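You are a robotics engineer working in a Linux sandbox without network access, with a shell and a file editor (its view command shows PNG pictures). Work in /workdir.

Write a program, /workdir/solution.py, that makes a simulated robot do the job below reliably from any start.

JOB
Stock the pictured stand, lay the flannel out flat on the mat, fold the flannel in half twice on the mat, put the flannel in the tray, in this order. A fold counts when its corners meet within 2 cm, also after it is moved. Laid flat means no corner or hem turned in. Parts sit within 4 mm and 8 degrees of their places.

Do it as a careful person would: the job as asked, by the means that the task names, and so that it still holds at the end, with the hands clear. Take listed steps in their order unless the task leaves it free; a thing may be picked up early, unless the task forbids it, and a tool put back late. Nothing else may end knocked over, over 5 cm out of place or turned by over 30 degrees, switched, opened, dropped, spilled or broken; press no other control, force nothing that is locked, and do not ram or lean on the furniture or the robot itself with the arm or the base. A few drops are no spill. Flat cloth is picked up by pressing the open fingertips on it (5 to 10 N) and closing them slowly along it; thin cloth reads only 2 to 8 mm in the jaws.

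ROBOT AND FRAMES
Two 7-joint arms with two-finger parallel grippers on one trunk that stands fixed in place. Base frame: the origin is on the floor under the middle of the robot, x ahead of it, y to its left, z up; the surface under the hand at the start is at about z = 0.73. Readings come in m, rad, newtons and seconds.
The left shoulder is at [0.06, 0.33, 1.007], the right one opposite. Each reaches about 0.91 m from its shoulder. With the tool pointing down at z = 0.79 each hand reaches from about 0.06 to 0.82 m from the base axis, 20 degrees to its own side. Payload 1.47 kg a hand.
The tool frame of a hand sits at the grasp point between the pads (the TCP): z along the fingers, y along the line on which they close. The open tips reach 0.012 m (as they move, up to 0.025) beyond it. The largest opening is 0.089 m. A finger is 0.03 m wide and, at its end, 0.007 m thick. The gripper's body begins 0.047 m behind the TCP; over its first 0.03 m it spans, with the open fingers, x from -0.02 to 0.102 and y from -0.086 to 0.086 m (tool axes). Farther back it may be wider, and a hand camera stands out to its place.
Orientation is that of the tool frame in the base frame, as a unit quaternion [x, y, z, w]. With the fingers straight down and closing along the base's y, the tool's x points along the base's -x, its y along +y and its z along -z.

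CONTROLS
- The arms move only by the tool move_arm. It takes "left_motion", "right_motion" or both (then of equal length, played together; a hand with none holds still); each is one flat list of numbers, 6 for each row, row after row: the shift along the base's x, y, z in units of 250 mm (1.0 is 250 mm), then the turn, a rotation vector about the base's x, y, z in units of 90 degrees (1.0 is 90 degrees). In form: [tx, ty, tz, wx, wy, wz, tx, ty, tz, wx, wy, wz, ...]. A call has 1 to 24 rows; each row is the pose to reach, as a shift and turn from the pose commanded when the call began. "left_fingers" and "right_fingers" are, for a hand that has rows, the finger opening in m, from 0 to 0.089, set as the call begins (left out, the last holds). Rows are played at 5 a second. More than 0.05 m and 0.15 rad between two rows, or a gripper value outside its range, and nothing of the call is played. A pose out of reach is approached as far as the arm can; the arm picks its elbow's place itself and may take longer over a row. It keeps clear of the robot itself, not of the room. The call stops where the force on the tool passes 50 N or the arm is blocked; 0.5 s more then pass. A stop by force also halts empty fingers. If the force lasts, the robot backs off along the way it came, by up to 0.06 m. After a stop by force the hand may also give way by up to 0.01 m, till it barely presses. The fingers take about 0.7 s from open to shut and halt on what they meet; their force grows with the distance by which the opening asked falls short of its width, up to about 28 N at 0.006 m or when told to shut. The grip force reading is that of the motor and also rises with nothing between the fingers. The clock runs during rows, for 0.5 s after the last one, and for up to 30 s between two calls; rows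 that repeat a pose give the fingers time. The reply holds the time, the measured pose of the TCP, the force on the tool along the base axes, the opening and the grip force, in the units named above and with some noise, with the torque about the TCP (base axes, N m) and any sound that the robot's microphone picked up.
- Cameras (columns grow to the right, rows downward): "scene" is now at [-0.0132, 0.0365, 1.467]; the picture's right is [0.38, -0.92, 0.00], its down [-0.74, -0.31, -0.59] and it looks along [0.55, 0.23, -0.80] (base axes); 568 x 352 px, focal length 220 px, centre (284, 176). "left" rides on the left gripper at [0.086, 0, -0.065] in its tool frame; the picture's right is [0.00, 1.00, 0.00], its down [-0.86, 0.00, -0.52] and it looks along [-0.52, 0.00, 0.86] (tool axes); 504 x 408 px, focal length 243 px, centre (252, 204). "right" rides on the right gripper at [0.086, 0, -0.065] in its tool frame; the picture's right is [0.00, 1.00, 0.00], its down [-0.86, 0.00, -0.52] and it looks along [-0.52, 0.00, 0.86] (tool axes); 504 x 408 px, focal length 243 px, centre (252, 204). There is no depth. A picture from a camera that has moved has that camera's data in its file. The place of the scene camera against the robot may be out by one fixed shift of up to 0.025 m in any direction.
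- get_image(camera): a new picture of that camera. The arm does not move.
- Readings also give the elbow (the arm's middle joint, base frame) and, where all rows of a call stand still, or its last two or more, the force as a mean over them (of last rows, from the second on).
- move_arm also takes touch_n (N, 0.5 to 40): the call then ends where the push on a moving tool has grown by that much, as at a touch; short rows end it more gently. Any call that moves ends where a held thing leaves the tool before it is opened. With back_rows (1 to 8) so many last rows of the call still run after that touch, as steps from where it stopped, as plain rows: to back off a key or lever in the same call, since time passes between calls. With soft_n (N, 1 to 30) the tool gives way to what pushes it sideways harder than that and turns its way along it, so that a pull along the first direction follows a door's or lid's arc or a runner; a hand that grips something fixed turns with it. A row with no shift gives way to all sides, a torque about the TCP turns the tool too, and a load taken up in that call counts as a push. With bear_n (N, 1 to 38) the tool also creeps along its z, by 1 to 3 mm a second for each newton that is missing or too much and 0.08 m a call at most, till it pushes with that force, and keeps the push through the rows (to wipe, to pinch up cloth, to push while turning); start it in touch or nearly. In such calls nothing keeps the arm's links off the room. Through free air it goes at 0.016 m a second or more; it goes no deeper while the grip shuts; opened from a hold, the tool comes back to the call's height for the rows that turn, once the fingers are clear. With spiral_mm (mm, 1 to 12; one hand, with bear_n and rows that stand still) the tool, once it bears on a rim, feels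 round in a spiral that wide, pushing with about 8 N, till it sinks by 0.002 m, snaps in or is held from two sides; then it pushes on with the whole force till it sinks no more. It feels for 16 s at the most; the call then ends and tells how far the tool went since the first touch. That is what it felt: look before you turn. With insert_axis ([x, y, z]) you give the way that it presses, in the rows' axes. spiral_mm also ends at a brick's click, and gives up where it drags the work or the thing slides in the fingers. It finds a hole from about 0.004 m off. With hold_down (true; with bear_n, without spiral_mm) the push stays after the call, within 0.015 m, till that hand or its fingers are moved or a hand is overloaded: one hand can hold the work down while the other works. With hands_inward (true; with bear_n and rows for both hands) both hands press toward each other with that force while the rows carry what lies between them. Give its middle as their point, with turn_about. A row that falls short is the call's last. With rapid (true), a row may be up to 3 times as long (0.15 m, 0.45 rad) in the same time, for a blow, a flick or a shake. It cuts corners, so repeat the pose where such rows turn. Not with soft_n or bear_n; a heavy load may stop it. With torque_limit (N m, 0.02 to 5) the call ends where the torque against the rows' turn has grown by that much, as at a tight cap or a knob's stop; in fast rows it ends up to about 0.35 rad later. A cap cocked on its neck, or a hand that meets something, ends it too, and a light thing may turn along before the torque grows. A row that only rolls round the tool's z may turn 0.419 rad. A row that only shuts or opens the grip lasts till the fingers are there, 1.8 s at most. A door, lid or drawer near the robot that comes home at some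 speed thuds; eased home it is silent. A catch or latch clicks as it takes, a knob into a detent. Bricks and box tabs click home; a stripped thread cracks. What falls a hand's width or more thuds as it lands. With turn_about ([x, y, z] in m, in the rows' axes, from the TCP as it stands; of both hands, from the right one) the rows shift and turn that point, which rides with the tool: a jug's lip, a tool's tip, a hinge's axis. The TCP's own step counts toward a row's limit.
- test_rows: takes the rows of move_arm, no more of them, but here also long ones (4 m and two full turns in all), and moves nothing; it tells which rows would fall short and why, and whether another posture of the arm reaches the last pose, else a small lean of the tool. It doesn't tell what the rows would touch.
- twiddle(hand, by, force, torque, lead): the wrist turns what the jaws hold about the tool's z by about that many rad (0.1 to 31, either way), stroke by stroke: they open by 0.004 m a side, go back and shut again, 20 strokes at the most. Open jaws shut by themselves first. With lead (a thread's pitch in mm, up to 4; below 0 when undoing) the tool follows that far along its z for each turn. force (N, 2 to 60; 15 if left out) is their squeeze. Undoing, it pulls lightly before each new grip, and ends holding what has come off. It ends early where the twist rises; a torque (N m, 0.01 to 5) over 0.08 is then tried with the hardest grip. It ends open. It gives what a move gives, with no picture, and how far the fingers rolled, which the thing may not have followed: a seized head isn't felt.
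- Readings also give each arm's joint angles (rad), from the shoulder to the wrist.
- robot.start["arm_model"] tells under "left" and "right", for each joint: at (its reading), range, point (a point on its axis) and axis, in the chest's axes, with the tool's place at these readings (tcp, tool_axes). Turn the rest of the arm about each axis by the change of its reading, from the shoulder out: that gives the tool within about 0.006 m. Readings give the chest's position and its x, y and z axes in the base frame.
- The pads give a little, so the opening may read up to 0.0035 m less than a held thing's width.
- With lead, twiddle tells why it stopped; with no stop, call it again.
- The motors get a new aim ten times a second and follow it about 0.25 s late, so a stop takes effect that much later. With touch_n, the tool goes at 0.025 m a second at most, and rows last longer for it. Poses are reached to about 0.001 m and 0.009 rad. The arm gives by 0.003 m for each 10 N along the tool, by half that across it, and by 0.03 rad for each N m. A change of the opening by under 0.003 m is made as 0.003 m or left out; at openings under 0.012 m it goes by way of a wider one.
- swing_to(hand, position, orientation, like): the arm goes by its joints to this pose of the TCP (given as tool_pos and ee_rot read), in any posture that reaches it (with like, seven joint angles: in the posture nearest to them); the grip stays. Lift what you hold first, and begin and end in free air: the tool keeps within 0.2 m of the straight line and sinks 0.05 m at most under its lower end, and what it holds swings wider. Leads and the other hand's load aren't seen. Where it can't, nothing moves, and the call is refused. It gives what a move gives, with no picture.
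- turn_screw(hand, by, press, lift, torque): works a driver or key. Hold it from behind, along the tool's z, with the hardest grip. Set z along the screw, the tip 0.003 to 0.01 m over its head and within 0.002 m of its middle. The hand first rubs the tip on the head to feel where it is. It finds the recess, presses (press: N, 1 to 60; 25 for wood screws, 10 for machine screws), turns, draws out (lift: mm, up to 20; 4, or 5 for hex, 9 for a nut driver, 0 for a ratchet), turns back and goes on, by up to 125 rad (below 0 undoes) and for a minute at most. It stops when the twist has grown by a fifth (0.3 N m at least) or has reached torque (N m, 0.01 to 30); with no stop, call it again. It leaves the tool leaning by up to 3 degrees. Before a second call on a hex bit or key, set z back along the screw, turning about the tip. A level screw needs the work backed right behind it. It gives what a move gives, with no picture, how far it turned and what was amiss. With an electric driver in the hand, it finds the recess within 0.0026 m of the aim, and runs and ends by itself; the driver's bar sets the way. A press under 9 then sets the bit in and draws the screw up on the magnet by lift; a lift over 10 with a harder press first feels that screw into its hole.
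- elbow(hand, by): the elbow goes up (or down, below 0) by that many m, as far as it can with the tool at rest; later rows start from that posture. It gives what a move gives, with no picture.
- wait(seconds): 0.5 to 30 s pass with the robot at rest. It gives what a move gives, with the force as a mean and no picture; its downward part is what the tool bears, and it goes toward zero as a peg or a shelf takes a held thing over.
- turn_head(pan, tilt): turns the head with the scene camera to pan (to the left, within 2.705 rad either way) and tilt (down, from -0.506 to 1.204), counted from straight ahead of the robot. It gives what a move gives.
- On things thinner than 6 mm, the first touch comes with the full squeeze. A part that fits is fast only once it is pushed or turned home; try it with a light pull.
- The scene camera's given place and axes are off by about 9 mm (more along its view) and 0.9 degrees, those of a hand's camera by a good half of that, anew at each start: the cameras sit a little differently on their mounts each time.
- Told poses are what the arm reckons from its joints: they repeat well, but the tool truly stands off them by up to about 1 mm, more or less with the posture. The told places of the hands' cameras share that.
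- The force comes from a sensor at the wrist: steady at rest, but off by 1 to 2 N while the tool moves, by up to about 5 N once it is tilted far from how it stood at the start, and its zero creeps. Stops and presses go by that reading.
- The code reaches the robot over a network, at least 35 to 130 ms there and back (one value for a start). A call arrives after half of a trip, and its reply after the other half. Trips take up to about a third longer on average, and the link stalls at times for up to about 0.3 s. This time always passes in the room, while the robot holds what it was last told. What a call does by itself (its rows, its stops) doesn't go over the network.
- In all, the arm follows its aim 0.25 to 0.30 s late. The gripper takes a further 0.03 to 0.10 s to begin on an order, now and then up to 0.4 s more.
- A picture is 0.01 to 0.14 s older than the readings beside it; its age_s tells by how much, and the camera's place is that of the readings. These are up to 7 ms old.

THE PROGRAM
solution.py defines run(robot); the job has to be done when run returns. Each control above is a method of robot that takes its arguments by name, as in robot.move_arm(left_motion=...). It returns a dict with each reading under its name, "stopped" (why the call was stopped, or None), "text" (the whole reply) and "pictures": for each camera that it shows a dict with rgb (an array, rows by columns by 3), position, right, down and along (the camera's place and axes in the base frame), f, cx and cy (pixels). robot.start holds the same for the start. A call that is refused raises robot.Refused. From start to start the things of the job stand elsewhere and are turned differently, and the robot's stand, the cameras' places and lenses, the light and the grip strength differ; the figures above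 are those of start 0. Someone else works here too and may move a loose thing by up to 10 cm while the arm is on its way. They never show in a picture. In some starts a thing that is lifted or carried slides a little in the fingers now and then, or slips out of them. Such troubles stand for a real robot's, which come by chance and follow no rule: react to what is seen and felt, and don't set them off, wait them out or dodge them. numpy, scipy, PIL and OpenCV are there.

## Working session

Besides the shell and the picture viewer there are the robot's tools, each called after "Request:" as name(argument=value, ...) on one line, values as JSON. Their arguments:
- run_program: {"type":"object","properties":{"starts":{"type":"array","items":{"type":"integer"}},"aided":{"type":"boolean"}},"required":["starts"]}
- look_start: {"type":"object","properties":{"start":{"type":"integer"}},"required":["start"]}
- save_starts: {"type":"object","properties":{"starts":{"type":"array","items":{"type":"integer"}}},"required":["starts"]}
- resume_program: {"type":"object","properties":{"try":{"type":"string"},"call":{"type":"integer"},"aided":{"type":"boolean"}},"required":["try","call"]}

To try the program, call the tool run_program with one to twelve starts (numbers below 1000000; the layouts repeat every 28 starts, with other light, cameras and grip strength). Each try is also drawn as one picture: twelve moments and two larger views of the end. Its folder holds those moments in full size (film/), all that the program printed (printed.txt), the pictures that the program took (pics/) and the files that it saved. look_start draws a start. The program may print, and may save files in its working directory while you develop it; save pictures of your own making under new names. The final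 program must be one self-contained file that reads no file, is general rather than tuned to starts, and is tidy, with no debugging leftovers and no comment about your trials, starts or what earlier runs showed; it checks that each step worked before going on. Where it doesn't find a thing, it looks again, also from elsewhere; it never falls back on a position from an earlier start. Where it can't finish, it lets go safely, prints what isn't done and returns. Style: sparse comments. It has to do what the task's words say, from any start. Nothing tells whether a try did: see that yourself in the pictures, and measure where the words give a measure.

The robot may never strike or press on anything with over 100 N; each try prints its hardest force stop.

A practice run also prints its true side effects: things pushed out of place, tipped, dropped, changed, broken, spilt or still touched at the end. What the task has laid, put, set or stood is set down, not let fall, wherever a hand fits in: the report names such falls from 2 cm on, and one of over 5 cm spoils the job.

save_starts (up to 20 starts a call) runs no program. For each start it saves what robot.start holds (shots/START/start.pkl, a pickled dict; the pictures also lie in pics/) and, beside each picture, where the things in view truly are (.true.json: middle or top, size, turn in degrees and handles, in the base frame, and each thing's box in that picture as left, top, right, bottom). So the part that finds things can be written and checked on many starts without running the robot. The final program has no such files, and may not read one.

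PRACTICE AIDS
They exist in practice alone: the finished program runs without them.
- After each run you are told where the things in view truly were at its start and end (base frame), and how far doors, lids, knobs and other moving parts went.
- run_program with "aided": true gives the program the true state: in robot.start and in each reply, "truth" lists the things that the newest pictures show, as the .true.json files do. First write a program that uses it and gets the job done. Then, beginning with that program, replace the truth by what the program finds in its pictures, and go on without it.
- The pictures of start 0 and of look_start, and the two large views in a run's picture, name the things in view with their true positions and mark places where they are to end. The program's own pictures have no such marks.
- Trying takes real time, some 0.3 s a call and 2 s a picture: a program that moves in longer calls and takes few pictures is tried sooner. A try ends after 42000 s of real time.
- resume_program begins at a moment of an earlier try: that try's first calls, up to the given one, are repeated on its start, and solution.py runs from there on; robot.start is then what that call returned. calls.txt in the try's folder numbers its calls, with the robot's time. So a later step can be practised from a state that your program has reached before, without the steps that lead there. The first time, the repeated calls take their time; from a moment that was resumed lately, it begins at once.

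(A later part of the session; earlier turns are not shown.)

```bash
cd /workdir; for d in runs/081_*; do echo "== $d"; cat $d/printed.txt | cut -c1-200; done
```

```text
== runs/081_start560
stocked t=213
flat 3.503 g3.2 g2.9 u67.7/s27.7/b1,17  2301 o0.80 z1,1,1,13 >0 t=296
flat 1.021 g2.9 g2.9 u3.9/s4.7/b7,3 c1.0 c10.6  3210 o0.99 z10,10,2,1 >0 t=383
flat 0.501 g2.9 g2.9 u2.7/s6.9/b1,5 c0.3 c2.7  3012 o0.99 z1,10,13,1 >1 t=465
fold1 g2.5,2.5 170,338 f.992 P7,11 far-7,1 near-6,-9 z3,1,1,1 >2 t=516
fold2 g3.6 g4.3 hang131,145,144,138 171,175 f.979 A16 x-9,0,-5,-15 y0,0,5,-5 z7,3,2,3 >3 t=582
stow g4.3,5.8 hang140,153,151,149 171,173 f.986 A9 x-8,0,-4,-7 y3,0,4,1 z11,9,8,7 >4 t=641
end t=643
== runs/081_start563
stocked t=253
flat 2.303 g2.4 g3.1 u76.5/s27.8/b12,11  2301 o0.84 z1,-2,1,6 >0 t=385
flat 1.821 g2.7 g2.7 u1.6/s5.5/b4,4 c0.0 c16.4  3210 o0.99 z15,12,1,1 >0 t=474
flat 0.001 g2.7 g2.7 u8.4/s5.0/b2,10 c2.9 c11.3  3012 o0.99 z1,7,13,1 >0 t=562
flat -0.12 g2.4 g2.7 u2.5/s5.7/b4,6 c4.0 c18.1  3210 o1.00 z17,13,1,2 >0 t=663
flat -0.01 g2.7 g3.1 u2.8/s3.5/b1,10 c2.6 c11.4  3012 o0.99 z1,9,7,1 >0 t=750
flat -0.21 g2.7 g2.4 u2.8/s6.7/b3,6 c3.2 c16.3  3210 o0.99 z16,15,5,1 >0 t=848
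flat -0.01 g3.1 g3.1 u2.5/s2.6/b1,10 c2.6 c11.1  3012 o0.99 z1,9,7,1 >1 t=934
fold1 g2.4,2.4 172,341 f.986 P6,10 far-8,6 near-4,-4 z3,1,1,2 >2 t=992
fold2 g3.7 g4.4 hang135,146,147,138 173,177 f.977 A18 x-8,0,-2,-14 y7,0,5,-8 z8,7,1,3 >3 t=1060
stow g4.1,5.1 hang140,153,154,149 172,174 f.967 A15 x-5,0,0,-6 y12,0,3,-1 z13,13,6,6 >4 t=1123
end t=1125
== runs/081_start566
stocked t=308
flat 2.003 g2.0 g10.7 u48.0/s13.8/b10,13  2301 o0.88 z1,1,3,5 >0 t=406
flat 1.021 g3.2 g2.9 u58.3/s5.7/b3,7  3210 o0.85 z18,3,13,1 >0 t=476
flat 1.603 g3.2 g2.3 u10.5/s6.9/b5,10 c8.0  2301 o0.98 z1,1,10,12 >0 t=560
flat 2.121 g2.9 g2.9 u4.6/s6.1/b4,3 c3.0 c8.3  3210 o0.99 z9,11,10,1 >1 t=648
fold1 g2.3,2.3 170,347 f.965 P11,12 far-7,-1 near-6,-9 z11,1,8,7 >2 t=701
fold2 g4.1 g4.9 hang119,128,125,126 174,173 f.965 A17 x-4,0,-1,-5 y1,0,2,-6 z16,12,1,1 >3 t=769
stow g8.7,11.6 171,172 f.980 A18 x-6,0,-1,-5 y1,0,3,-6 z18,12,1,1 >3 t=815
stow g4.1,12.5 172,170 f.977 A20 x-8,0,-2,-5 y1,0,2,-7 z19,13,1,1 >3 t=865
stow g4.3,12.5 172,169 f.983 A19 x-8,0,-2,-4 y0,0,2,-8 z18,13,1,1 >3 t=912
stow g4.3,11.9 172,170 f.974 A19 x-8,0,-1,-3 y0,0,2,-8 z19,13,2,2 >3 t=957
stow g3.5,8.4 hang107,133,131,167 179,185 f.912 A47 x-19,0,-2,24 y-6,0,-2,9 z21,14,5,10 >0 t=1019
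flat TOP 0.200 g2.9 g2.3 u189.5/s48.4/b42,26  0310 o0.60 z4,1,16,4 >0 t=1106
flat TOP 4.210 g3.5 g2.9 u74.5/s21.2/b12,29  3012 o0.82 z1,20,2,1 >0 t=1176
flat 3.521 g2.3 g2.3 u73.5/s22.7/b8,26  0123 o0.81 z25,3,1,1 >0 t=1253
flat 2.110 g3.2 g3.2 u51.2/s18.8/b-5,27  3012 o0.86 z1,32,4,1 >0 t=1327
flat 1.701 g2.9 g3.2 u49.8/s7.5/b-4,27  3012 o0.84 z1,43,3,1 >0 t=1394
end t=1461
== runs/081_start567
stocked t=264
flat 3.203 g3.5 g3.2 u47.0/s12.2/b7,11  2301 o0.87 z1,1,2,11 >0 t=372
flat 1.103 g5.1 g2.7 u40.2/s6.5/b7,9  2301 o0.92 z1,1,3,11 >0 t=435
flat 1.521 g2.4 g3.2 u8.2/s3.1/b9,4 c4.6 c4.2  3210 o1.00 z7,12,2,4 >1 t=521
fold1 g3.2,2.4 171,346 f.969 P12,14 far-11,-1 near-11,-4 z9,1,9,9 >2 t=578
fold2 g3.5 g4.9 hang123,145,133,132 171,182 f.962 A22 x-19,0,-10,-21 y-1,0,3,-6 z16,4,1,2 >0 t=643
flat TOP 0.212 g2.4 g4.3 u185.6/s9.2/b9,14  P16,22 far336,31 near324,15 z5,11,11,15 >0 t=713
flat TOP 3.713 g2.7 g3.2 u194.5/s21.8/b14,12  0133 o0.52 z6,1,8,8 >0 t=778
flat 2.303 g3.2 g2.7 u177.2/s37.0/b8,46  0031 o0.54 z1,1,15,1 >0 t=851
flat TOP 3.731 g4.1 g3.5 u226.3/s104.5/b53,18  2130 o0.49 z2,4,7,13 >0 t=927
flat TOP 2.130 g3.2 g3.2 u123.6/s56.8/b-1,28  1032 o0.63 z25,13,26,2 >0 t=996
flat 3.923 g3.2 g2.7 u61.2/s25.9/b5,13  0321 o0.81 z16,17,1,24 >0 t=1082
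flat 1.721 g2.7 g2.4 u17.3/s7.4/b19,9  0123 o0.98 z5,1,7,1 >0 t=1148
flat 0.903 g2.7 g3.2 u10.2/s3.0/b1,10 c3.4 c13.7  1032 o0.98 z11,6,15,1 >0 t=1238
flat -0.32 g2.7 g1.9 u7.8/s0.7/b6,8 c4.1 c8.5  1230 o1.00 z11,1,12,6 >1 t=1326
fold1 g2.4,2.4 172,342 f.980 P7,13 far-11,0 near-3,-3 z8,1,1,6 >2 t=1377
end t=1414
== runs/081_start570
stocked t=238
flat 6.3 g2.7 u153.7/s31.7/b28,23  3012 o0.53 z2,-1,1,1 >0 t=337
flat 4.003 g2.4 g2.7 u14.7/s7.2/b5,10  2301 o0.95 z1,1,1,12 >0 t=409
flat 3.101 g2.4 g3.1 u8.9/s3.3/b10,5 c7.5 c1.2  2103 o0.99 z1,1,1,10 >1 t=494
fold1 g2.4,2.4 172,347 f.970 P15,19 far7,-17 near6,-10 z14,11,2,11 >2 t=549
fold2 g6.1 g5.1 hang147,149,154,144 175,175 f.980 A20 x1,0,-2,-12 y-12,0,-8,-12 z14,12,1,1 >3 t=618
stow g4.8,12.2 175,175 f.962 A21 x1,0,0,-10 y-12,0,-10,-14 z15,13,1,1 >3 t=660
stow g3.7,4.4 hang131,143,150,149 175,173 f.954 A27 x-8,0,4,2 y-23,0,-13,-11 z7,19,7,5 >4 t=721
end t=723
== runs/081_start577
stocked t=209
flat 2.703 g3.2 g2.9 u13.4/s11.3/b6,7  2301 o0.97 z1,1,1,2 >0 t=356
flat 0.821 g2.9 g2.9 u-1.1/s3.6/b2,2 c4.1 c11.8  3210 o1.00 z11,13,10,5 >0 t=445
flat -0.10 g2.9 g2.9 u0.7/s4.1/b2,4 c1.4 c3.7  3012 o1.00 z1,5,11,1 >1 t=533
fold1 g2.6,2.6 170,343 f.985 P10,13 far-9,-5 near-8,-10 z5,5,1,1 >2 t=588
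fold2 g3.5 g3.8 206,265 f.731 P9,12 far-11,-4 near-5,-7 z6,5,1,1 >0 t=646
flat TOP -0.10 g3.8 u218.0/s9.3/b14,20  P13,17 far247,-35 near243,-23 z5,1,1,5 >0 t=697
flat TOP 3.123 g2.6 g3.2 u214.7/s13.7/b16,24  2230 o0.41 z1,1,3,4 >0 t=779
flat 5.602 g2.9 g2.9 u192.1/s28.3/b6,31  2203 o0.46 z4,4,2,19 >0 t=857
flat TOP 3.423 g2.9 g3.2 u30.2/s2.0/b1,4  1230 o0.90 z4,8,10,10 >0 t=935
flat 0.501 g2.6 g1.9 u41.6/s22.8/b4,10  2103 o0.93 z1,4,5,11 >0 t=1010
flat -0.01 g2.9 g2.9 u7.9/s8.0/b3,3 c6.8 c7.2  2103 o0.98 z1,1,1,10 >1 t=1099
fold1 g2.6,2.6 182,354 f.920 P16,36 far-15,-5 near-14,33 z8,6,9,11 >0 t=1152
flat TOP -1.01 g1.9 g2.9 u7.8/s0.3/b7,4 c5.0 c8.9  1230 o1.00 z9,1,1,7 >0 t=1232
flat -0.03 g2.9 g2.9 u1.2/s1.6/b3,5 c2.9 c3.8  1032 o0.98 z1,13,13,2 >1 t=1315
end t=1363
== runs/081_start578
stocked t=237
flat 2.703 g3.6 g3.2 u60.6/s41.5/b-2,14  2301 o0.80 z1,2,26,1 >0 t=345
flat 0.621 g2.8 g12.8 u41.5/s2.1/b0,5  3210 o0.89 z6,4,20,1 >0 t=415
flat 1.230 g2.8 g3.2 u-2.4/s5.3/b0,7 c8.4  2301 o0.98 z1,9,11,12 >0 t=491
flat 1.421 g2.8 g2.8 u4.3/s3.0/b5,4 c3.2 c4.0  3210 o0.99 z2,11,1,1 >1 t=578
fold1 g2.4,2.4 171,346 f.976 P6,8 far-5,0 near-5,-6 z5,1,8,10 >2 t=631
fold2 g4.0 g4.4 hang136,144,140,138 173,175 f.974 A15 x-4,0,-6,-14 y0,0,2,-5 z10,2,1,1 >3 t=698
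stow g4.4,6.4 hang132,150,146,149 172,172 f.982 A14 x-11,0,-2,-5 y-5,0,-4,-7 z15,7,6,5 >4 t=756
end t=759
== runs/081_start580
stocked t=260
flat 2.103 g1.6 g4.1 u55.0/s5.0/b8,16  2301 o0.87 z1,1,1,7 >0 t=357
flat 1.501 g2.7 g2.7 u3.1/s0.9/b2,5 c12.4  2103 o1.00 z9,9,10,15 >0 t=432
flat 0.923 g2.7 g2.4 u7.5/s1.2/b8,3 c1.1 c8.0  1230 o1.00 z4,1,1,1 >1 t=521
fold1 g2.4,2.4 172,344 f.975 P5,7 far-3,-4 near-7,-2 z6,7,6,7 >2 t=574
fold2 g4.1 g4.9 hang130,135,126,127 174,174 f.975 A25 x-3,0,-14,-21 y0,0,-7,-11 z11,10,1,2 >3 t=639
stow g4.1,5.9 hang136,149,144,150 174,172 f.971 A13 x-7,0,-2,-4 y-5,0,-2,-2 z17,17,6,5 >4 t=699
end t=701
== runs/081_start581
STOCK FAILED Trouble('there is no room to grip the block')
flat 2.023 u266.6/s23.8/b11,10  3002 o0.20 z2,12,12,3 >0 t=224
flat 2.103 g1.5 g2.8 u66.8/s7.0/b18,12  2301 o0.86 z1,35,1,7 >0 t=294
flat 1.901 g2.8 g2.8 u2.1/s2.3/b1,4 c1.2 c1.1  2103 o1.00 z1,9,12,1 >1 t=378
fold1 g2.4,2.4 171,337 f.973 P2,3 far1,-2 near0,2 z2,1,1,3 >2 t=430
fold2 g3.6 g4.3 hang118,126,128,120 171,174 f.963 A20 x-4,0,-5,-19 y-2,0,-4,-4 z5,3,1,1 >3 t=493
stow g3.2,4.8 hang135,148,150,150 179,171 f.947 A18 x-10,0,-1,-4 y-7,0,-18,-12 z10,8,7,5 >4 t=550
end t=552
== runs/081_start583
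stocked t=250
flat 2.903 g1.5 g2.8 u10.6/s13.7/b4,6  2301 o0.98 z1,1,1,9 >0 t=359
flat 0.821 g2.8 g2.8 u2.7/s6.1/b3,7 c0.7 c7.2  3210 o0.98 z5,10,5,1 >1 t=446
fold1 g2.4,2.4 171,343 f.971 P11,14 far-12,2 near-8,-8 z7,1,1,3 >2 t=501
fold2 g3.6 g4.1 202,253 f.770 P13,19 far-12,1 near-19,-3 z7,1,1,1 >0 t=560
flat TOP -0.12 g4.1 u231.4/s6.3/b10,22  P14,19 far214,-55 near214,-55 z1,1,1,1 >0 t=616
flat TOP 1.403 g2.0 g2.0 u41.3/s25.9/b9,4  1032 o0.89 z2,5,4,6 >0 t=704
flat 1.621 g2.0 g2.8 u4.4/s2.1/b4,4 c7.7 c2.3  0123 o1.00 z1,17,1,8 >1 t=796
fold1 g2.4,2.8 172,346 f.946 P14,20 far14,-2 near16,-8 z1,1,1,9 >0 t=854
flat TOP 1.202 g2.8 g2.4 u185.3/s23.8/b13,41  2032 o0.57 z3,11,13,3 >0 t=920
flat TOP 2.021 g2.8 g4.1 u157.0/s19.1/b23,14  0123 o0.71 z1,5,1,6 >0 t=992
flat 2.223 g2.4 g2.8 u23.8/s5.8/b5,26  0321 o1.00 z6,1,12,1 >0 t=1060
flat 3.401 g2.4 g2.0 u16.1/s4.2/b11,4  3012 o0.99 z10,1,34,1 >0 t=1128
flat 0.632 g2.8 g2.8 u4.5/s1.7/b4,6 c2.5 c6.8  0321 o1.00 z8,9,12,1 >1 t=1216
fold1 g2.4,2.4 171,342 f.974 P6,6 far2,0 near5,-4 z9,3,1,2 >2 t=1270
fold2 g3.6 g4.8 hang125,127,132,121 170,175 f.971 A19 x0,0,1,-13 y2,0,3,-1 z14,6,4,1 >3 t=1338
stow g4.3,6.0 hang134,147,150,145 177,173 f.964 A16 x-7,0,2,-3 y-7,0,0,2 z18,11,7,5 >4 t=1397
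end t=1400
== runs/081_start584
stocked t=355
flat 3.103 g4.0 g2.7 u170.2/s31.6/b21,4  2302 o0.64 z1,1,32,1 >0 t=493
flat 3.521 g2.4 g2.4 u139.6/s95.9/b2,34  3200 o0.71 z9,14,5,5 >0 t=567
flat 1.603 g2.7 g2.0 u4.0/s9.1/b3,5  2301 o0.99 z1,2,12,16 >0 t=649
flat 0.621 g2.7 g2.4 u5.6/s6.9/b6,6 c3.1 c5.1  3210 o1.00 z7,10,1,1 >1 t=740
fold1 g2.4,2.4 170,343 f.975 P8,11 far-8,0 near-5,-6 z9,1,5,4 >2 t=795
fold2 g3.6 g4.8 hang117,134,127,126 172,178 f.968 A19 x-12,0,-5,-15 y-2,0,6,-2 z15,1,1,1 >3 t=864
stow g4.4,4.8 hang130,150,148,149 177,175 f.953 A21 x-15,0,-2,-7 y-6,0,4,0 z18,6,5,5 >4 t=924
end t=927
== runs/081_start586
stocked t=272
flat 2.403 g1.6 g10.1 u82.8/s20.3/b7,5  2301 o0.83 z5,1,1,1 >0 t=370
flat 1.521 g2.9 g2.9 u11.0/s4.3/b5,8 c0.1 c27.0  3210 o0.98 z21,1,1,1 >0 t=455
flat 0.101 g2.9 g2.0 u7.6/s8.6/b2,7 c5.6 c7.9  3012 o0.99 z1,6,11,6 >1 t=536
fold1 g2.3,2.3 171,342 f.978 P9,12 far-5,7 near-4,-10 z4,4,1,7 >2 t=585
fold2 g2.3 181,332 f.873 P9,9 far-5,7 near-3,-4 z4,3,1,9 >0 t=624
flat TOP -0.20 g2.9 g2.9 u36.3/s2.7/b2,9  0321 o0.91 z3,6,7,1 >0 t=695
flat 1.301 g2.9 g2.3 u3.6/s5.8/b1,4 c1.4 c5.2  3012 o1.00 z2,8,11,3 >1 t=781
fold1 g2.3,2.3 170,344 f.981 P4,9 far-2,1 near-3,-8 z4,1,1,3 >2 t=832
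fold2 g3.6 g4.9 hang127,140,135,129 171,176 f.979 A18 x-7,0,-8,-17 y1,0,1,-6 z7,5,3,1 >3 t=897
stow g4.3,5.9 hang136,153,151,151 171,174 f.985 A13 x-12,0,-2,-7 y3,0,3,2 z10,12,10,5 >4 t=956
end t=959
```

```bash
cd /workdir; for r in 060 062 069 072 078; do for d in runs/${r}_*; do echo "== $d"; grep -E "^(fold2|stow|tight|even|fold the|put)" $d/printed.txt | cut -c1-170 | head -5; done; done 2>/dev/null | head -220
```

```text
== runs/060_start420
fold2 g3.6 Q4 slid in36/30 dy31/30 g9.2 shut in35/30 dy29/28 g4.3 hang[132, 145, 150, 129] dx[127, 137, 136, 113] dy[-28, -17, -21, -30] v01 o0.26 A27 z4,3,1,3 >3 t=619
stow g4.0,4.0 hang[133, 152, 152, 146] dx[128, 146, 142, 131] dy[-21, -6, -20, -21] v0 o0.27 A23 z10,5,7,9 >4 t=697
== runs/060_start421
fold2 g3.5 Q1 slid in39/33 dy29/26 g9.7 shut in37/34 dy14/11 g4.4 hang[129, 134, 135, 122] dx[130, 132, 129, 110] dy[-29, -27, -32, -35] v11 o0.27 A23 z7,5,4,7 >3 t=452
stow g4.0,6.4 hang[134, 140, 144, 140] dx[128, 134, 133, 127] dy[-7, -2, -20, -17] v0 o0.28 A18 z13,13,14,10 >4 t=523
== runs/060_start422
fold2 g3.7 Q2 slid in44/42 dy32/33 g10.3 shut in44/42 dy31/31 g5.3 hang[128, 132, 138, 121] dx[125, 127, 129, 111] dy[-26, -24, -24, -28] v11 o0.27 A18 z4,1,1,3 >3 t=397
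stow g4.4,4.4 hang[134, 143, 146, 144] dx[130, 135, 137, 129] dy[-9, -7, -13, -9] v1 o0.26 A8 z10,5,7,8 >4 t=472
== runs/060_start425
fold2 g3.6 Q1 slid in29/26 dy31/31 g9.2 shut in27/23 dy31/32 g4.0 hang[144, 152, 155, 135] dx[146, 150, 148, 130] dy[-17, -13, -16, -19] v11 o0.26 A21 z4,1,1,2 >3 t=377
stow g4.3,4.9 hang[132, 136, 139, 147] dx[115, 118, 115, 123] dy[-56, -56, -62, -50] v1 o0.27 A15 z10,5,7,8 >4 t=450
== runs/060_start426
fold2 g4.3 Q2 slid in43/38 dy32/28 g9.5 shut in44/37 dy30/28 g4.3 hang[131, 138, 143, 120] dx[126, 132, 130, 109] dy[-28, -21, -24, -29] v01 o0.27 A26 z3,2,1,6 >3 t=442
stow g4.3,4.0 hang[132, 149, 151, 132] dx[132, 147, 146, 127] dy[-12, 2, -5, -10] v0 o0.28 A23 z10,7,5,9 >4 t=513
== runs/060_start428
fold2 g4.1 Q4 slid in38/34 dy25/24 g9.2 shut in37/34 dy23/22 g4.3 hang[128, 135, 135, 127] dx[122, 126, 123, 116] dy[-24, -27, -26, -30] v11 o0.26 A18 z1,1,2,17 >3 t=513
stow g4.1,5.7 hang[136, 151, 152, 148] dx[130, 141, 142, 135] dy[-20, -21, -23, -25] v1 o0.26 A21 z5,5,7,22 >4 t=584
== runs/060_start429
fold2 g4.1 Q1 slid in32/30 dy29/30 g8.8 shut in35/34 dy24/24 g4.8 hang[134, 139, 139, 137] dx[134, 136, 134, 127] dy[-27, -25, -29, -24] v11 o0.27 A13 z12,1,2,4 >3 t=652
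stow g4.1,13.3 o0.25 A11 z11,1,3,4 >3 t=695
stow g3.7,6.8 hang[131, 140, 142, 141] dx[130, 136, 135, 133] dy[-11, -8, -15, -7] v1 o0.26 A10 z14,5,6,9 >4 t=773
== runs/060_start431
fold2 g3.6 Q3 slid in50/51 dy34/34 g9.2 shut in45/48 dy35/34 g4.9 hang[128, 143, 142, 138] dx[133, 138, 136, 128] dy[-22, -23, -19, -25] v11 o0.27 A11 z1,2,6,10 >3 t=451
stow g4.9,5.6 hang[137, 151, 150, 148] dx[138, 146, 144, 138] dy[3, 3, 4, 0] v1 o0.27 A9 z5,6,10,12 >4 t=525
== runs/060_start435
fold2 g3.6 Q3 slid in49/49 dy34/33 g9.2 shut in49/49 dy32/31 g4.0 hang[133, 150, 146, 132] dx[130, 143, 137, 123] dy[-25, -23, -23, -27] v11 o0.27 A21 z1,1,3,6 >3 t=378
stow g4.3,4.9 hang[139, 152, 151, 146] dx[127, 134, 130, 121] dy[-27, -29, -38, -34] v1 o0.27 A14 z5,7,9,10 >4 t=447
== runs/060_start438
fold2 g3.6 Q2 slid in44/43 dy34/33 g10.4 shut in43/41 dy34/33 g4.7 hang[127, 133, 136, 124] dx[125, 127, 127, 110] dy[-25, -24, -27, -28] v11 o0.26 A20 z12,1,4,6 >3 t=366
stow g3.6,6.1 hang[140, 149, 150, 149] dx[130, 135, 134, 127] dy[-7, -6, -14, -8] v1 o0.26 A10 z16,7,10,12 >4 t=436
== runs/060_start440
fold2 g3.6 Q4 slid in35/27 dy33/33 g8.8 shut in35/27 dy29/31 g3.9 hang[134, 148, 152, 128] dx[130, 143, 143, 113] dy[-26, -15, -17, -18] v01 o0.26 A30 z14,10,14,14 >3 t=6
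stow g3.6,3.9 hang[132, 152, 152, 131] dx[132, 149, 147, 123] dy[-1, 16, 5, 4] v0 o0.27 A29 z18,13,19,19 >4 t=756
== runs/060_start443
fold2 g3.6 Q3 slid in53/51 dy36/35 g9.2 shut in48/50 dy37/34 g4.0 hang[137, 144, 147, 125] dx[129, 134, 132, 112] dy[-27, -19, -23, -27] v11 o0.27 A24 z4,1,1,2 >3 t=366
stow g4.0,4.4 hang[134, 152, 152, 146] dx[130, 142, 141, 133] dy[5, 26, 14, 16] v1 o0.27 A23 z8,5,7,8 >4 t=439
== runs/062_start448
fold2 g3.7 g4.4 hang139,145,145,134 v11 A19 x-3,0,-2,-17 y-8,0,-3,-8 z4,4,2,1 >3 t=441
stow g3.1,4.8 hang135,149,151,149 v1 A16 x-11,0,-1,-5 y-11,0,-7,-4 z8,10,9,5 >4 t=510
== runs/062_start449
fold2 g3.8 g4.6 hang134,143,145,136 v11 A15 x-6,0,-3,-14 y-4,0,-1,-4 z8,4,3,1 >3 t=392
stow g3.5,4.9 hang129,150,151,148 v1 A18 x-16,0,-1,-6 y-6,0,-7,-4 z13,8,8,6 >4 t=464
== runs/062_start450
fold2 g3.6 g4.1 hang130,148,147,136 v01 A21 x-18,0,-4,-20 y-3,0,5,-6 z12,2,1,2 >3 t=643
stow g4.1,4.8 hang131,153,154,145 v1 A23 x-18,0,-1,-14 y-8,0,3,-10 z17,7,6,6 >4 t=716
== runs/062_start451
== runs/062_start452
fold2 g4.0 g4.4 hang131,144,141,136 v11 A18 x-8,0,-6,-18 y-1,0,5,-4 z8,2,2,1 >3 t=784
== runs/062_start453
fold2 g3.6 g4.4 hang121,125,124,119 v11 A14 x3,0,-1,-11 y-4,0,0,-3 z7,6,4,4 >3 t=474
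stow g4.0,5.2 hang135,149,149,150 v1 A16 x-14,0,-4,-5 y-7,0,-6,-3 z11,12,11,7 >4 t=546
== runs/062_start455
== runs/062_start460
fold2 g4.0 g4.8 hang138,145,143,140 v11 A11 x-5,0,-4,-11 y0,0,6,-1 z8,3,3,1 >3 t=415
stow g4.4,6.4 hang129,148,146,148 v1 A14 x-13,0,-3,-6 y-4,0,4,2 z10,8,7,5 >4 t=484
== runs/062_start462
fold2 g3.5 g3.5 hang130,156,152,131 v01 A34 x-18,0,-6,-30 y-17,0,2,-16 z9,7,2,2 >3 t=406
stow g4.4,4.0 hang125,151,150,135 v0 A25 x-16,0,-3,-18 y-19,0,1,-12 z13,11,6,5 >4 t=475
== runs/062_start467
== runs/062_start470
== runs/062_start473
fold2 g4.6 g4.9 hang134,134,137,128 v11 A24 x5,0,-3,-17 y-5,0,-5,-11 z12,1,1,5 >3 t=847
== runs/069_start479
== runs/069_start482
fold2 g3.6 g4.4 hang130,137,139,125 v0 170,162 f0.871 A21 x-3,0,-1,-19 y-6,0,-1,-9 z13,2,1,4 >3 t=568
even v0 171,178 f0.941 A21 x-3,0,-1,-19 y-6,0,-1,-9 z13,2,1,4 >3 t=591
even g3.6,4.0 hang134,147,149,146 v0 173,176 f0.942 A21 x-10,0,-1,-9 y-18,0,-13,-16 z9,5,1,1 >4 t=644
stow d36 g12.3,9.2 v0 170,175 f0.958 A19 x-9,0,0,-8 y-16,0,-13,-17 z10,6,1,1 >5 t=709
stow d29 g4.4,4.8 hang131,146,148,151 v1 176,176 f0.963 A26 x-13,0,0,2 y-15,0,-26,-23 z11,9,7,6 >6 t=765
== runs/069_start483
fold2 g3.6 g3.6 hang101,113,116,100 v0 174,173 f0.960 A33 x-5,0,1,-25 y8,0,17,-4 z16,1,3,1 >3 t=330
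even g2.0,4.8 v0 235,222 f0.697 P14,46 far-74,-91 near-90,-121 z11,1,2,4 >0 t=374
== runs/069_start484
fold2 g4.0 g4.3 hang128,140,137,128 v1 173,177 f0.976 A26 x-7,0,-8,-20 y4,0,1,-5 z22,1,1,1 >3 t=452
even g5.3,6.5 hang139,150,150,148 v1 172,173 f0.984 A24 x-4,0,-1,-9 y5,0,-3,-6 z22,2,1,1 >4 t=508
stow d36 g4.0,6.5 hang124,143,149,150 v0 176,171 f0.955 A23 x-5,0,-2,-6 y1,0,-11,-13 z23,8,6,5 >6 t=599
== runs/069_start485
fold2 g4.1 g4.4 hang119,129,138,117 v1 172,176 f0.968 A27 x-2,0,7,-20 y-6,0,3,-1 z7,5,1,1 >3 t=410
even g4.4,3.1 hang141,161,163,147 v0 171,185 f0.935 A23 x-16,0,-3,-21 y-11,0,-5,-9 z7,6,1,2 >4 t=464
stow d29 g11.9,2.7 v0 171,185 f0.938 A24 x-15,0,-3,-21 y-13,0,-6,-11 z7,6,1,2 >5 t=538
stow d36 g3.1,4.8 hang127,150,152,136 v0 174,182 f0.950 A28 x-20,0,-4,-20 y-16,0,-20,-19 z15,10,6,6 >6 t=603
== runs/069_start486
fold2 g3.1 g4.3 hang90,92,142,136 v0 210,183 f0.838 A66 x1,0,41,35 y-18,0,34,26 z5,5,7,1 >0 t=504
== runs/069_start489
fold2 g2.9 g4.0 hang143,152,109,106 v0 202,182 f0.860 A61 x0,0,-44,-46 y3,0,-26,-37 z7,4,6,1 >0 t=365
== runs/069_start491
== runs/069_start495
fold2 g3.5 g4.0 hang118,137,140,129 v1 174,178 f0.964 A34 x-10,0,3,-21 y1,0,9,-15 z21,7,4,1 >3 t=410
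even g5.1,4.0 hang115,145,146,133 v0 173,186 f0.943 A36 x-21,0,1,-19 y-7,0,5,-25 z22,8,6,1 >4 t=466
stow d29 g4.0,2.9 v0 198,206 f0.805 P33,58 far-31,-88 near14,-143 z20,5,5,5 >0 t=552
== runs/069_start497
fold2 g3.5 g5.2 hang135,134,137,123 v1 172,174 f0.981 A23 x-1,0,-9,-21 y-1,0,-5,-8 z9,8,2,2 >3 t=538
even g4.1,6.1 hang134,144,149,145 v1 172,173 f0.973 A17 x-11,0,-1,-8 y-11,0,-9,-7 z5,13,5,2 >4 t=588
stow d29 g3.2,11.6 v0 170,175 f0.960 A17 x-9,0,0,-7 y-12,0,-9,-8 z5,12,4,2 >5 t=660
stow d36 g3.2,4.1 hang132,146,150,147 v1 172,173 f0.969 A21 x-13,0,-1,-3 y-15,0,-17,-12 z9,17,9,6 >6 t=723
== runs/069_start498
fold2 g3.5 g4.3 hang110,121,117,115 v1 173,175 f0.977 A24 x-5,0,-2,-12 y9,0,5,1 z22,1,1,1 >3 t=384
even g4.3,5.5 hang141,153,150,151 v0 174,175 f0.956 A27 x-7,0,-3,-10 y9,0,-6,-7 z23,5,2,1 >4 t=435
stow d36 g3.5,4.1 hang129,145,142,151 v0 173,174 f0.957 A25 x-6,0,-3,-2 y7,0,-6,-5 z27,9,7,5 >6 t=519
== runs/069_start503
fold2 g3.2 g4.1 hang124,141,144,122 v0 174,183 f0.946 A25 x-14,0,2,-22 y-15,0,-3,-11 z12,3,1,1 >3 t=682
even g4.3,4.9 hang129,149,153,136 v0 176,182 f0.933 A27 x-15,0,2,-18 y-21,0,-6,-15 z12,4,1,1 >4 t=735
stow d29 g3.2,4.3 hang131,151,155,147 v0 174,181 f0.943 A25 x-18,0,-2,-15 y-16,0,-12,-15 z16,10,5,5 >6 t=815
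== runs/072_start504
fold2 g3.9 g4.4 hang123,145,145,134 172,181 f.955 A20 x-19,0,-1,-20 y0,0,7,0 z7,4,2,2 >3 t=627
stow d35 g4.4,4.4 hang129,154,153,143 173,179 f.960 A22 x-22,0,-2,-16 y-4,0,2,-5 z11,10,9,6 >5 t=728
== runs/072_start506
fold2 g3.6 g4.7 hang133,145,143,140 173,176 f.979 A11 x-8,0,-3,-10 y1,0,7,-2 z6,1,1,1 >3 t=692
stow d34 g4.4,6.1 hang128,153,152,152 178,174 f.961 A20 x-19,0,-4,-7 y-6,0,4,3 z9,8,7,5 >5 t=754
== runs/072_start507
fold2 g4.5 g4.8 hang132,139,139,132 173,174 f.970 A14 x-1,0,-5,-13 y-2,0,-1,-1 z9,5,2,1 >3 t=572
stow d36 g3.6,4.8 hang131,151,152,150 171,173 f.968 A20 x-15,0,-5,-9 y-12,0,-12,-9 z14,10,8,6 >5 t=672
== runs/072_start511
fold2 g3.2 190,318 f.855 P7,15 far6,-3 near9,-6 z3,1,1,11 >0 t=552
== runs/072_start513
fold2 g3.6 g4.4 hang129,143,141,134 171,177 f.966 A17 x-12,0,-5,-16 y-1,0,5,-6 z8,5,4,4 >3 t=642
stow d31 g4.8,3.6 hang146,162,159,153 171,180 f.974 A17 x-12,0,-3,-14 y-3,0,6,-7 z12,9,8,8 >5 t=708
== runs/072_start515
fold2 g3.9 g4.7 hang124,134,135,125 172,176 f.970 A19 x-4,0,-4,-18 y-5,0,-2,-6 z15,1,1,4 >3 t=1107
stow d37 g2.7,3.9 171,174 f.963 A20 x-16,0,-3,-16 y-8,0,-3,-8 z13,3,2,4 >4 t=1185
stow d32 g3.9,4.3 hang131,149,151,151 174,173 f.977 A25 x-18,0,-3,-5 y-16,0,-19,-17 z18,11,11,8 >5 t=1247
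== runs/072_start518
fold2 g4.1 g4.8 hang121,129,129,111 174,175 f.967 A25 x-1,0,-3,-24 y1,0,5,-5 z8,6,2,5 >3 t=713
stow d35 g0.0,12.0 170,180 f.964 A23 x-13,0,-1,-21 y-5,0,5,-6 z7,7,3,5 >4 t=776
stow d34 g3.6,4.3 hang133,152,152,152 176,172 f.956 A18 x-15,0,-3,-4 y-9,0,2,0 z12,15,12,11 >5 t=835
== runs/072_start519
fold2 g3.6 g4.3 hang119,136,132,128 171,176 f.962 A17 x-12,0,-2,-16 y5,0,7,-2 z5,1,1,1 >3 t=739
stow d32 g4.1,5.3 hang110,158,155,153 172,178 f.964 A47 x-46,0,-3,-8 y11,0,4,-1 z11,8,6,5 >5 t=839
== runs/072_start523
fold2 g3.6 g3.6 hang135,158,157,133 172,186 f.931 A42 x-18,0,-5,-35 y-14,0,-3,-22 z5,6,4,1 >3 t=1170
== runs/072_start526
fold2 g3.6 g3.9 hang131,147,142,139 175,180 f.959 A20 x-13,0,-2,-14 y-8,0,4,-5 z12,2,1,1 >3 t=768
stow d38 g4.5,4.8 hang128,153,151,145 173,179 f.953 A26 x-21,0,-4,-15 y-9,0,-3,-13 z18,6,5,5 >5 t=835
== runs/072_start529
fold2 g3.7 g4.3 hang119,141,140,123 173,184 f.942 A29 x-17,0,1,-22 y-3,0,12,-5 z7,7,4,1 >3 t=630
== runs/072_start531
fold2 g3.6 g4.4 hang136,144,145,137 175,175 f.963 A18 x-4,0,-4,-16 y-4,0,0,-6 z6,5,2,1 >3 t=677
stow d33 g4.0,3.6 hang138,159,160,152 175,182 f.946 A25 x-19,0,-3,-14 y-16,0,-5,-10 z8,11,7,5 >5 t=768
== runs/078_start533
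== runs/078_start536
fold2 g3.2 g4.7 hang103,107,108,108 173,179 f.949 A13 x-1,0,-2,-8 y-10,0,1,-6 z10,7,3,1 >3 t=580
tight d43 g23.6,24.3 175,180 f.935 A14 x-4,0,-3,-8 y-10,0,2,-4 z10,7,3,1 >3 t=610
tight d44 g22.4,23.2 176,179 f.935 A16 x-5,0,-3,-8 y-11,0,3,-3 z10,7,3,1 >3 t=640
tight d43 g1.5,11.6 178,178 f.929 A21 x-6,0,-2,-8 y-7,0,2,-3 z21,11,3,1 >0 t=680
== runs/078_start537
fold2 g3.5 g4.4 hang137,144,142,131 173,177 f.976 A21 x-2,0,-5,-20 y-3,0,-1,-5 z6,4,3,3 >3 t=410
tight d41 g4.0,4.0 hang154,157,156,148 173,176 f.974 A18 x0,0,-4,-16 y0,0,-5,-8 z6,4,4,2 >4 t=462
stow d40 g3.3,5.3 hang151,154,154,141 168,178 f.964 A25 x-2,0,-8,-22 y7,0,-8,-7 z10,8,9,7 >5 t=524
== runs/078_start540
fold2 g3.5 g4.3 hang123,133,133,129 171,177 f.982 A13 x-6,0,0,-10 y1,0,4,-1 z13,3,2,1 >3 t=596
tight d41 g3.2,4.9 hang151,160,159,156 175,175 f.944 A22 x-7,0,-4,-16 y7,0,-6,-10 z12,3,1,1 >3 t=648
tight d39 g4.9,6.1 hang132,139,140,141 170,173 f.985 A14 x-3,0,0,-7 y2,0,0,-2 z14,3,2,1 >4 t=701
stow d37 g3.5,11.3 170,173 f.974 A15 x-9,0,0,-7 y1,0,-1,-3 z14,4,2,1 >4 t=749
stow d37 g4.1,12.5 171,172 f.978 A16 x-10,0,0,-7 y0,0,-1,-2 z14,4,2,1 >4 t=799
== runs/078_start541
== runs/078_start544
fold2 g3.6 g3.6 hang134,158,154,136 171,186 f.943 A34 x-20,0,-5,-30 y-10,0,11,-12 z1,1,1,1 >3 t=727
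tight d50 g4.4,0.0 169,179 f.958 A34 x-15,0,-5,-29 y-7,0,11,-13 z1,1,1,1 >3 t=776
tight d43 g6.0,0.0 171,181 f.936 A35 x-15,0,-5,-29 y-8,0,11,-14 z1,1,1,1 >3 t=830
== runs/078_start545
fold2 g3.7 g4.7 hang134,142,144,140 172,175 f.981 A11 x-4,0,1,-7 y-2,0,2,-5 z5,3,1,1 >3 t=513
tight d39 g4.7,5.9 hang136,139,142,142 172,172 f.984 A6 x-1,0,1,-2 y1,0,0,-4 z5,3,1,1 >4 t=565
stow d36 g13.6,12.7 174,169 f.975 A8 x-2,0,1,-2 y1,0,-2,-6 z5,3,1,1 >4 t=611
stow d35 g13.6,12.4 173,170 f.976 A8 x-4,0,1,-2 y0,0,-2,-6 z6,3,1,1 >4 t=656
stow d35 g12.1,12.1 173,170 f.971 A9 x-5,0,2,-1 y-1,0,-3,-7 z6,4,1,1 >0 t=701
== runs/078_start546
fold2 g4.3 g5.7 hang139,145,144,125 173,175 f.976 A23 x-2,0,-4,-23 y-1,0,1,-4 z11,4,2,2 >3 t=474
tight d39 g4.1,4.3 hang131,149,151,130 175,183 f.946 A25 x-16,0,-2,-25 y-12,0,2,-4 z4,4,2,3 >4 t=524
stow d47 g2.7,2.4 171,181 f.947 A25 x-15,0,-3,-24 y-6,0,2,-5 z9,4,2,3 >4 t=572
stow d45 g3.5,0.0 171,179 f.940 A26 x-14,0,-3,-25 y-7,0,2,-5 z8,4,2,3 >0 t=626
== runs/078_start548
== runs/078_start551
== runs/078_start554
fold2 g2.4 183,329 f.860 P8,8 far-7,-3 near-8,-1 z1,1,1,1 >0 t=440
== runs/078_start557
fold2 g4.3 g2.7 194,266 f.796 P9,10 far-6,-2 near-1,-5 z10,2,5,12 >0 t=561
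```

```bash
cd /workdir; cat dev/devtools.py; cat dev/lab.py; cat dev/lab_r2_run.py; cat dev/lab_r2.py | head -80; ls runs/083_start593 | head -80
```

```text
# ---- development only
import builtins, os, pickle, time
np.set_printoptions(precision=4, suppress=True, linewidth=200)
START = int(os.getcwd().split('start')[-1].split('_')[0]) if 'start' in os.getcwd() else 0
_log = open('log.txt', 'w') if 'runs' in os.getcwd() else None
def print(*a):
    builtins.print(*a, file=_log, flush=True)
TRUTH = {}
class Spy:
    """Logs calls and saves pictures."""
    STD = ('tool_pos', 'ee_rot', 'wrist_force', 'moment', 'finger_gap', 'finger_force', 'joint angles', 'elbow:', 'mean force', 'joints allow', 'chest', 'head pan', 'stops so far')
    def __init__(s, robot):
        s.r = robot; s.start = robot.start; s.Refused = robot.Refused; s.n = 0; s.last = robot.start; s.calls = open('trace.txt', 'w')
        TRUTH.update({t['name']: t for t in robot.start.get('truth', [])})
    def __getattr__(s, name):
        def call(**k):
            import sys
            f = sys._getframe(1); chain = []
            while f and len(chain) < 6:
                if f.f_code.co_name not in ('play', 'move', 'go', 'stay', 'look', '<module>', '<dictcomp>', '<listcomp>'): chain.append(f.f_code.co_name)
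                if f.f_code.co_name == 'run': break
                f = f.f_back
            r = getattr(s.r, name)(**k); s.n += 1
            TRUTH.update({t['name']: t for t in r.get('truth', [])})
            extra = [l for l in r['text'].split('\n') if not l.startswith('t:') and not any(x in l[:32] for x in s.STD) and l != 'taken']
            if name == 'get_image':
                p = r['pictures'][k['camera']]
                pickle.dump({**p, 'truth': {t['name']: t for t in r.get('truth', [])}, 'state': {a: b for a, b in s.last.items() if a not in ('pictures', 'truth', 'text')}, 'by': chain}, open('p%03d_%s_%s.pkl' % (s.n, k['camera'], chain[0]), 'wb'))
                line = k['camera']
            elif 't' in r:
                s.last = r
                line = 't=%.1f ' % r['t'] + str({a: b for a, b in k.items() if 'motion' not in a})
                for h in HANDS:
                    if h + '_motion' in k or k.get('hand') == h:
                        line += ' | %s %s F%s g%s/%s J%s' % (h[0], r[h + '_tool_pos'], r.get(h + '_mean force', r[h + '_wrist_force']), r[h + '_finger_gap'], r[h + '_finger_force'], np.round(r[h + '_joint angles'], 1).tolist())
            else: line = ''
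            s.calls.write('%d %s %s %s %s\n' % (s.n, '<'.join(chain[:3]), name, line, extra or '')); s.calls.flush()
            if name != 'test_rows' and any(('out of reach' in l or 'passed its limit' in l or 'blocked' in l) for l in extra): print('!!', s.n, chain[:2], str(extra)[:200])
            return r
        return call

NAMES = {'stand': 'polishing stand', 'tin': 'wax tin', 'lid': 'wax tin lid', 'block': 'buffing block', 'rouge': 'rouge bar', 'board': 'polishing board'}
def against_truth(t):
    T = TRUTH.get(NAMES.get(t.shape.name, t.shape.name))
    if not T: return ''
    return '[%s t%.1f/%d%s]' % (((t.p - T.get('centre', T.get('top'))) * 1000).round(1), np.degrees(t.tilt), T.get('tilt', 0),
                                '' if t.shape.form == 'disc' else ' y%.1f' % wrap(np.degrees(t.yaw) - T['yaw'], 0, 90))
def errors(bench):
    return '\n'.join('%s %.2f %s' % (s.name, t.score, against_truth(t)) for s, t in bench.things.items())
def cloth_truth():
    t = TRUTH.get('flannel')
    if not t: return ''
    c = np.array(t['own_corners']); worst = 1000 * max(norm(a - b) for a in c for b in c)
    pairs = sorted(1000 * norm(c[i] - c[j]) for i in range(4) for j in range(i))[:2]
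    return 'open %s top %s %s own %s' % (t['lies_open'], t['top_z'], 'ALL %.0f' % worst if worst < 90 else 'PAIRS %.0f %.0f' % tuple(pairs) if pairs[1] < 60 else '', ' '.join('%d,%d,%d' % tuple(np.round((np.array(c) - [0, 0, .73]) * 1000)) for c in t['own_corners']))
dbg = print
def dbg_look(folder, tag, hands=None):
    if not TRUTH: return
    def call():
        for h in (hands or sorted(folder.holding) or HANDS): folder.rig.look(h)
    call.__code__ = call.__code__.replace(co_name='dbg' + tag)
    call()
    print(tag, cloth_truth(), [folder.rig.pose(h).point([0, 0, .0255]) for h in sorted(folder.holding)], [folder.rig.gap(h) for h in sorted(folder.holding)])
def corner_truth(p):
    t = TRUTH.get('flannel')
    if not t: return ''
    c = np.array(t['own_corners']); k = np.argmin(norm(c[:, :2] - p))
    return 'c%d%s' % (k, np.round((c[k] - vec(p, TABLE)) * 1000).astype(int).tolist())

import re, glob
RUN = int(os.path.basename(os.getcwd())[:3])
def lab(robot, source):
    rig = Rig(Spy(robot)); bench = Bench(rig)
    t = open('/workdir/runs/%s/log.txt' % source).read()
    for h, x in zip(HANDS, re.findall(r"array\((\[[^]]*\])\)", t[t.index('wall'):].split('\n')[0])): rig.mount[h] = np.array(eval(x))
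    T = {}
    for f in sorted(glob.glob('/workdir/runs/%s/p*.pkl' % source)): T.update(pickle.load(open(f, 'rb'))['truth'])
    def th(shape, t, dy=0): return Thing(shape, np.array(t.get('centre', t.get('top')), float), turned(np.radians(t['yaw'] + dy)))
    bench.note(th(MAT, T['mat'], 90)); bench.note(th(TRAY, T['tray'])); bench.note(th(LEAFLET, T['leaflet'], 90))
    bench.note(th(BOARD, T['polishing board'], 90)); bench.note(th(STAND, T['polishing stand']))
    bench.wall = bench[MAT].p[1] + 0.6
    print('wall', 0.6, rig.mount)
    return rig, bench
def corners(): return np.array(TRUTH['flannel']['own_corners'])
def snap(rig, tag, hands=HANDS):
    def call():
        for h in hands: rig.look(h)
    call.__code__ = call.__code__.replace(co_name='dbg' + tag)
    call()
    out = []
    for h in hands:
        q = rig.pose(h); tips = q.point([0, 0, tip_reach(rig.gap(h))])
        out.append('%s %s F%.1f Mx%.2f g%.1f' % (h[0], np.round((tips - TABLE * UP) * 1000, 1), rig.force(h)[2], q.rot.inv().apply(rig.now[h + '_moment'])[0], rig.gap(h) * 1000))
    print('%-7s' % tag, 't%.0f' % rig.now['t'], ' | '.join(out), cloth_truth()[10:])
def shift(rig, v, hands=HANDS, **o):
    return rig.move({h: [rig.aim[h].moved(np.asarray(v, float))] for h in hands}, **o)
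def hard(s, press=20, tilt=0.02):
    s.start(s.depth + 0.012, tilt, press)
    for g in np.linspace(s.depth + 0.012, 0.012, 6)[1:]: s.to(g, tilt, press)
    s.shut()
def lowarc(s):
    d = s.depth
    s.start(d + 0.008, 0.04, 3)
    for g, z in ((d - 0.003, 0.006), (d - 0.009, 0.013), (d - 0.016, 0.014), (0.016, 0.011), (0.010, 0.007)): s.to(g, 0.04, 0, z)
    s.shut()
PLAN = {80: (lowarc, 0.038)}
def run(robot):
    rig, bench = lab(robot, '072_start507'); f = Folder(bench); bench.lowest = TABLE + 0.13
    C, D = f.tips('left')[:2], f.tips('right')[:2]; a = unit(D - C)
    f.holding = {'left': Pinch.across('left', C, a, left_of(a), CREASE, 0), 'right': Pinch.across('right', D, -a, left_of(a), LAYERS, 0)}
    f.release(vec(-1, 0))
    how, depth = PLAN[RUN]
    builtins.print(how.__name__, depth)
    s = Sweep(f, MARKS, depth); how(s); finish(f, depth)

ORDER = [2, 1, 0, 3]
def pic(f, tag, hands=('right',)):
    def call():
        for h in hands: f.rig.look(h)
    call.__code__ = call.__code__.replace(co_name='dbg' + tag)
    call()
def note(f, tag, hands=('right',)):
    pic(f, tag, hands)
    c = corners()[ORDER]; e = np.round((c - f.tips('right')) * 1000).astype(int); r = np.round((c - c[1]) * 1000).astype(int)
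    text = ('hang %s y %s' % (-e[:, 2], r[:, 1]) if tag == 'high' else 'x %s y %s z %s A%.0f' % (r[:, 0], r[:, 1], np.round((c[:, 2] - TABLE) * 1000).astype(int), 1000 * max(norm(a - b) for a in c for b in c)))
    builtins.print('%-5s' % tag, 'g%.1f,%.1f' % tuple(1000 * f.rig.gap(h) for h in HANDS), text, flush=True)
def ends(f, h):
    g = f.rig.gap(h); e = f.rig.pose(h).point(grid([0], (-g / 2 - 0.003, g / 2 + 0.003), [tip_reach(g)]))
    e = e[np.argsort(e[:, 0])]
    return '%.0f/%.1f %.0f/%.1f F%.0f' % (e[0, 0] * 1000, (e[0, 2] - TABLE) * 1000, e[1, 0] * 1000, (e[1, 2] - TABLE) * 1000, f.rig.force(h)[2])
class Sweep:
    def __init__(s, f, marks, depth, overlap=0.012):
        s.f, s.rig, s.depth = f, f.rig, depth
        s.pair = {h: p[0] for h, p in f.at_ends(marks, [PACKET._replace(depth=depth, overlap=overlap)] * 2).items()}
        s.pair = {h: p._replace(yaw=wrap(p.yaw, f.rig.aim[h].yaw, PI)) for h, p in s.pair.items()}
        s.inward = s.pair['left'].inward
        s.anchor = {h: p.mark + unit(marks[1] - marks[0]) * side * overlap + s.inward * depth for (h, p), side in zip(s.pair.items(), (1, -1))}
        s.said = []
    def pose(s, h, gap, z, tilt, slide=0.0):
        """inner finger's inner edge at the anchor, height z"""
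        q = Pose((0, 0, 0), s.pair[h].yaw, s.inward * tilt)
        side = np.sign(q.rot.apply([0, 1, 0])[:2] @ s.inward)
        return Pose.by_point(vec(s.anchor[h] + s.inward * slide, z), q.yaw, q.lean, (0, side * gap / 2, tip_reach(gap)))
    def inner_z(s, h):
        q, g = s.rig.aim[h], s.rig.gap(h); side = np.sign(q.rot.apply([0, 1, 0])[:2] @ s.inward)
        return q.point((0, side * g / 2, tip_reach(g)))[2]
    def start(s, gap, tilt, press):
        s.rig.move({h: [s.pose(h, gap, TABLE + 0.05, tilt)] for h in HANDS}, fingers=gap, rest=1)
        s.rig.move({h: [s.pose(h, gap, TABLE + 0.010, tilt)] for h in HANDS}, step=0.012, rest=1)
        if press: s.f.bear(list(HANDS), press)
        s.log('on')
    def to(s, gap, tilt, press, z=None, slide=0.0, look=True):
        s.rig.move({h: [s.pose(h, gap, s.inner_z(h) if z is None else TABLE + z, tilt, slide)] for h in HANDS}, fingers=gap, **({'bear_n': press} if press else {'rest': 1}))
        s.log('g%d' % round(gap * 1000), look)
    def log(s, tag, look=True):
        s.said.append('%s: %s' % (tag, ends(s.f, 'right')))
        if look: pic(s.f, tag)
    def shut(s, rise=0):
        rig = s.rig
        if rise: rig.move({h: [rig.aim[h].moved(rise * UP)] for h in HANDS}, rest=1)
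        rig.stay(HANDS, 1, fingers=0); s.log('shut', False); builtins.print(' | '.join(s.said)); note(s.f, 'shut', HANDS)
        rig.move({h: [Pose.by_point(s.f.tips(h) + 0.02 * UP, s.pair[h].yaw)] for h in HANDS}, step=0.008, rest=1)
        pic(s.f, 'up')
        s.f.holding = dict(s.pair)
def finish(f, depth):
    inward = f.holding['left'].inward
    places = {h: f.tips(h)[:2] for h in HANDS}; yaws = {h: f.rig.aim[h].yaw for h in HANDS}
    def along(path, step=0.022, rest=1):
        f.carry({h: [Stop(places[h] + s * inward, up, yaws[h]) for s, up in path] for h in HANDS}, -inward, step, rest=rest)
    L = SIDE / 2 - depth / 2
    along([(0.12, 0.19), (L + 0.08, 0.19)], rest=2); note(f, 'high')
    path = trailing(L, 0.08, 0.0035)
    along(path[1:2], 0.02, rest=2); along(path[2:], 0.024)
    f.release(-inward); note(f, 'free')
def base(s):
    s.start(s.depth + 0.012, 0.04, 7)
    for g in np.linspace(s.depth + 0.012, 0.012, 5)[1:]: s.to(g, 0.04, 7)
    s.shut()
def low(s, drop=0.0045, press=7, last=0.012):
    s.start(s.depth + 0.012, drop / (s.depth + 0.018), press)
    for g in np.linspace(s.depth + 0.012, last, 5)[1:]: s.to(g, drop / (g + 0.006), press)
    s.shut()
MARKS = np.array([[0.3057, 0.2437], [0.2923, 0.0757]])
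def finish(f, depth):
    inward = f.holding['left'].inward
    f.carry({h: [Stop(f.tips(h)[:2] + 0.06 * inward, 0.19, f.rig.aim[h].yaw)] for h in HANDS}, -inward, 0.022, rest=2); note(f, 'high')
def arc(s):
    d = s.depth
    s.start(d + 0.008, 0.04, 3)
    s.to(d - 0.003, 0.04, 0, 0.006)
    s.to(d - 0.009, 0.04, 0, 0.014)
    s.to(d - 0.016, 0.04, 0, 0.020)
    s.to(0.012, 0.04, 0, 0.022)
    s.to(0.012, 0.04, 0, 0.008)
calls.txt
film
film.png
log.txt
p003_left_survey.pkl
p004_right_survey.pkl
p006_left_survey.pkl
p007_right_survey.pkl
p009_left_survey.pkl
p010_right_survey.pkl
p012_left_survey.pkl
p013_right_survey.pkl
p015_left_survey.pkl
p016_right_survey.pkl
p020_left_view_of.pkl
p023_left_view_of.pkl
p026_left_take.pkl
p039_left_view_of.pkl
p042_left_view_of.pkl
p045_left_view_of.pkl
p048_left_view_of.pkl
p051_left_take.pkl
p059_left_hover.pkl
p065_left_line_up.pkl
p069_left_insert.pkl
p072_left_view_of.pkl
p075_left_view_of.pkl
p078_left_take.pkl
p086_left_hover.pkl
p092_left_line_up.pkl
p096_left_insert.pkl
p1005_left_view_of.pkl
p1010_right_take_tip.pkl
p1021_left_take_tip.pkl
p1041_left_view_of.pkl
p1044_left_view_of.pkl
p1051_right_take_tip.pkl
p105_left_view_of.pkl
p1062_left_take_tip.pkl
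p1083_left_view_of.pkl
p1086_left_view_of.pkl
p108_left_view_of.pkl
p116_left_take.pkl
p124_left_hover.pkl
p130_left_line_up.pkl
p134_left_insert.pkl
p137_left_view_of.pkl
p140_left_view_of.pkl
p143_left_take.pkl
p151_left_hover.pkl
p157_left_line_up.pkl
p161_left_insert.pkl
p164_left_view_of.pkl
p167_left_view_of.pkl
p172_right_view_of.pkl
p175_right_slide_tray.pkl
p184_right_view_of.pkl
p189_left_view_of.pkl
p194_right_take_tip.pkl
p205_left_take_tip.pkl
p225_left_view_of.pkl
p228_left_view_of.pkl
p231_left_take_tip.pkl
p243_right_take_tip.pkl
p264_left_view_of.pkl
p267_left_view_of.pkl
p271_left_view_of.pkl
p274_left_take_tip.pkl
p285_right_take_tip.pkl
p305_left_view_of.pkl
p308_left_view_of.pkl
p312_left_view_of.pkl
p324_left_poise.pkl
p325_right_poise.pkl
p336_right_dbghigh.pkl
p345_left_view_of.pkl
p353_left_poise.pkl
p354_right_poise.pkl
p370_right_dbgshut.pkl
p372_right_dbghigh.pkl
```

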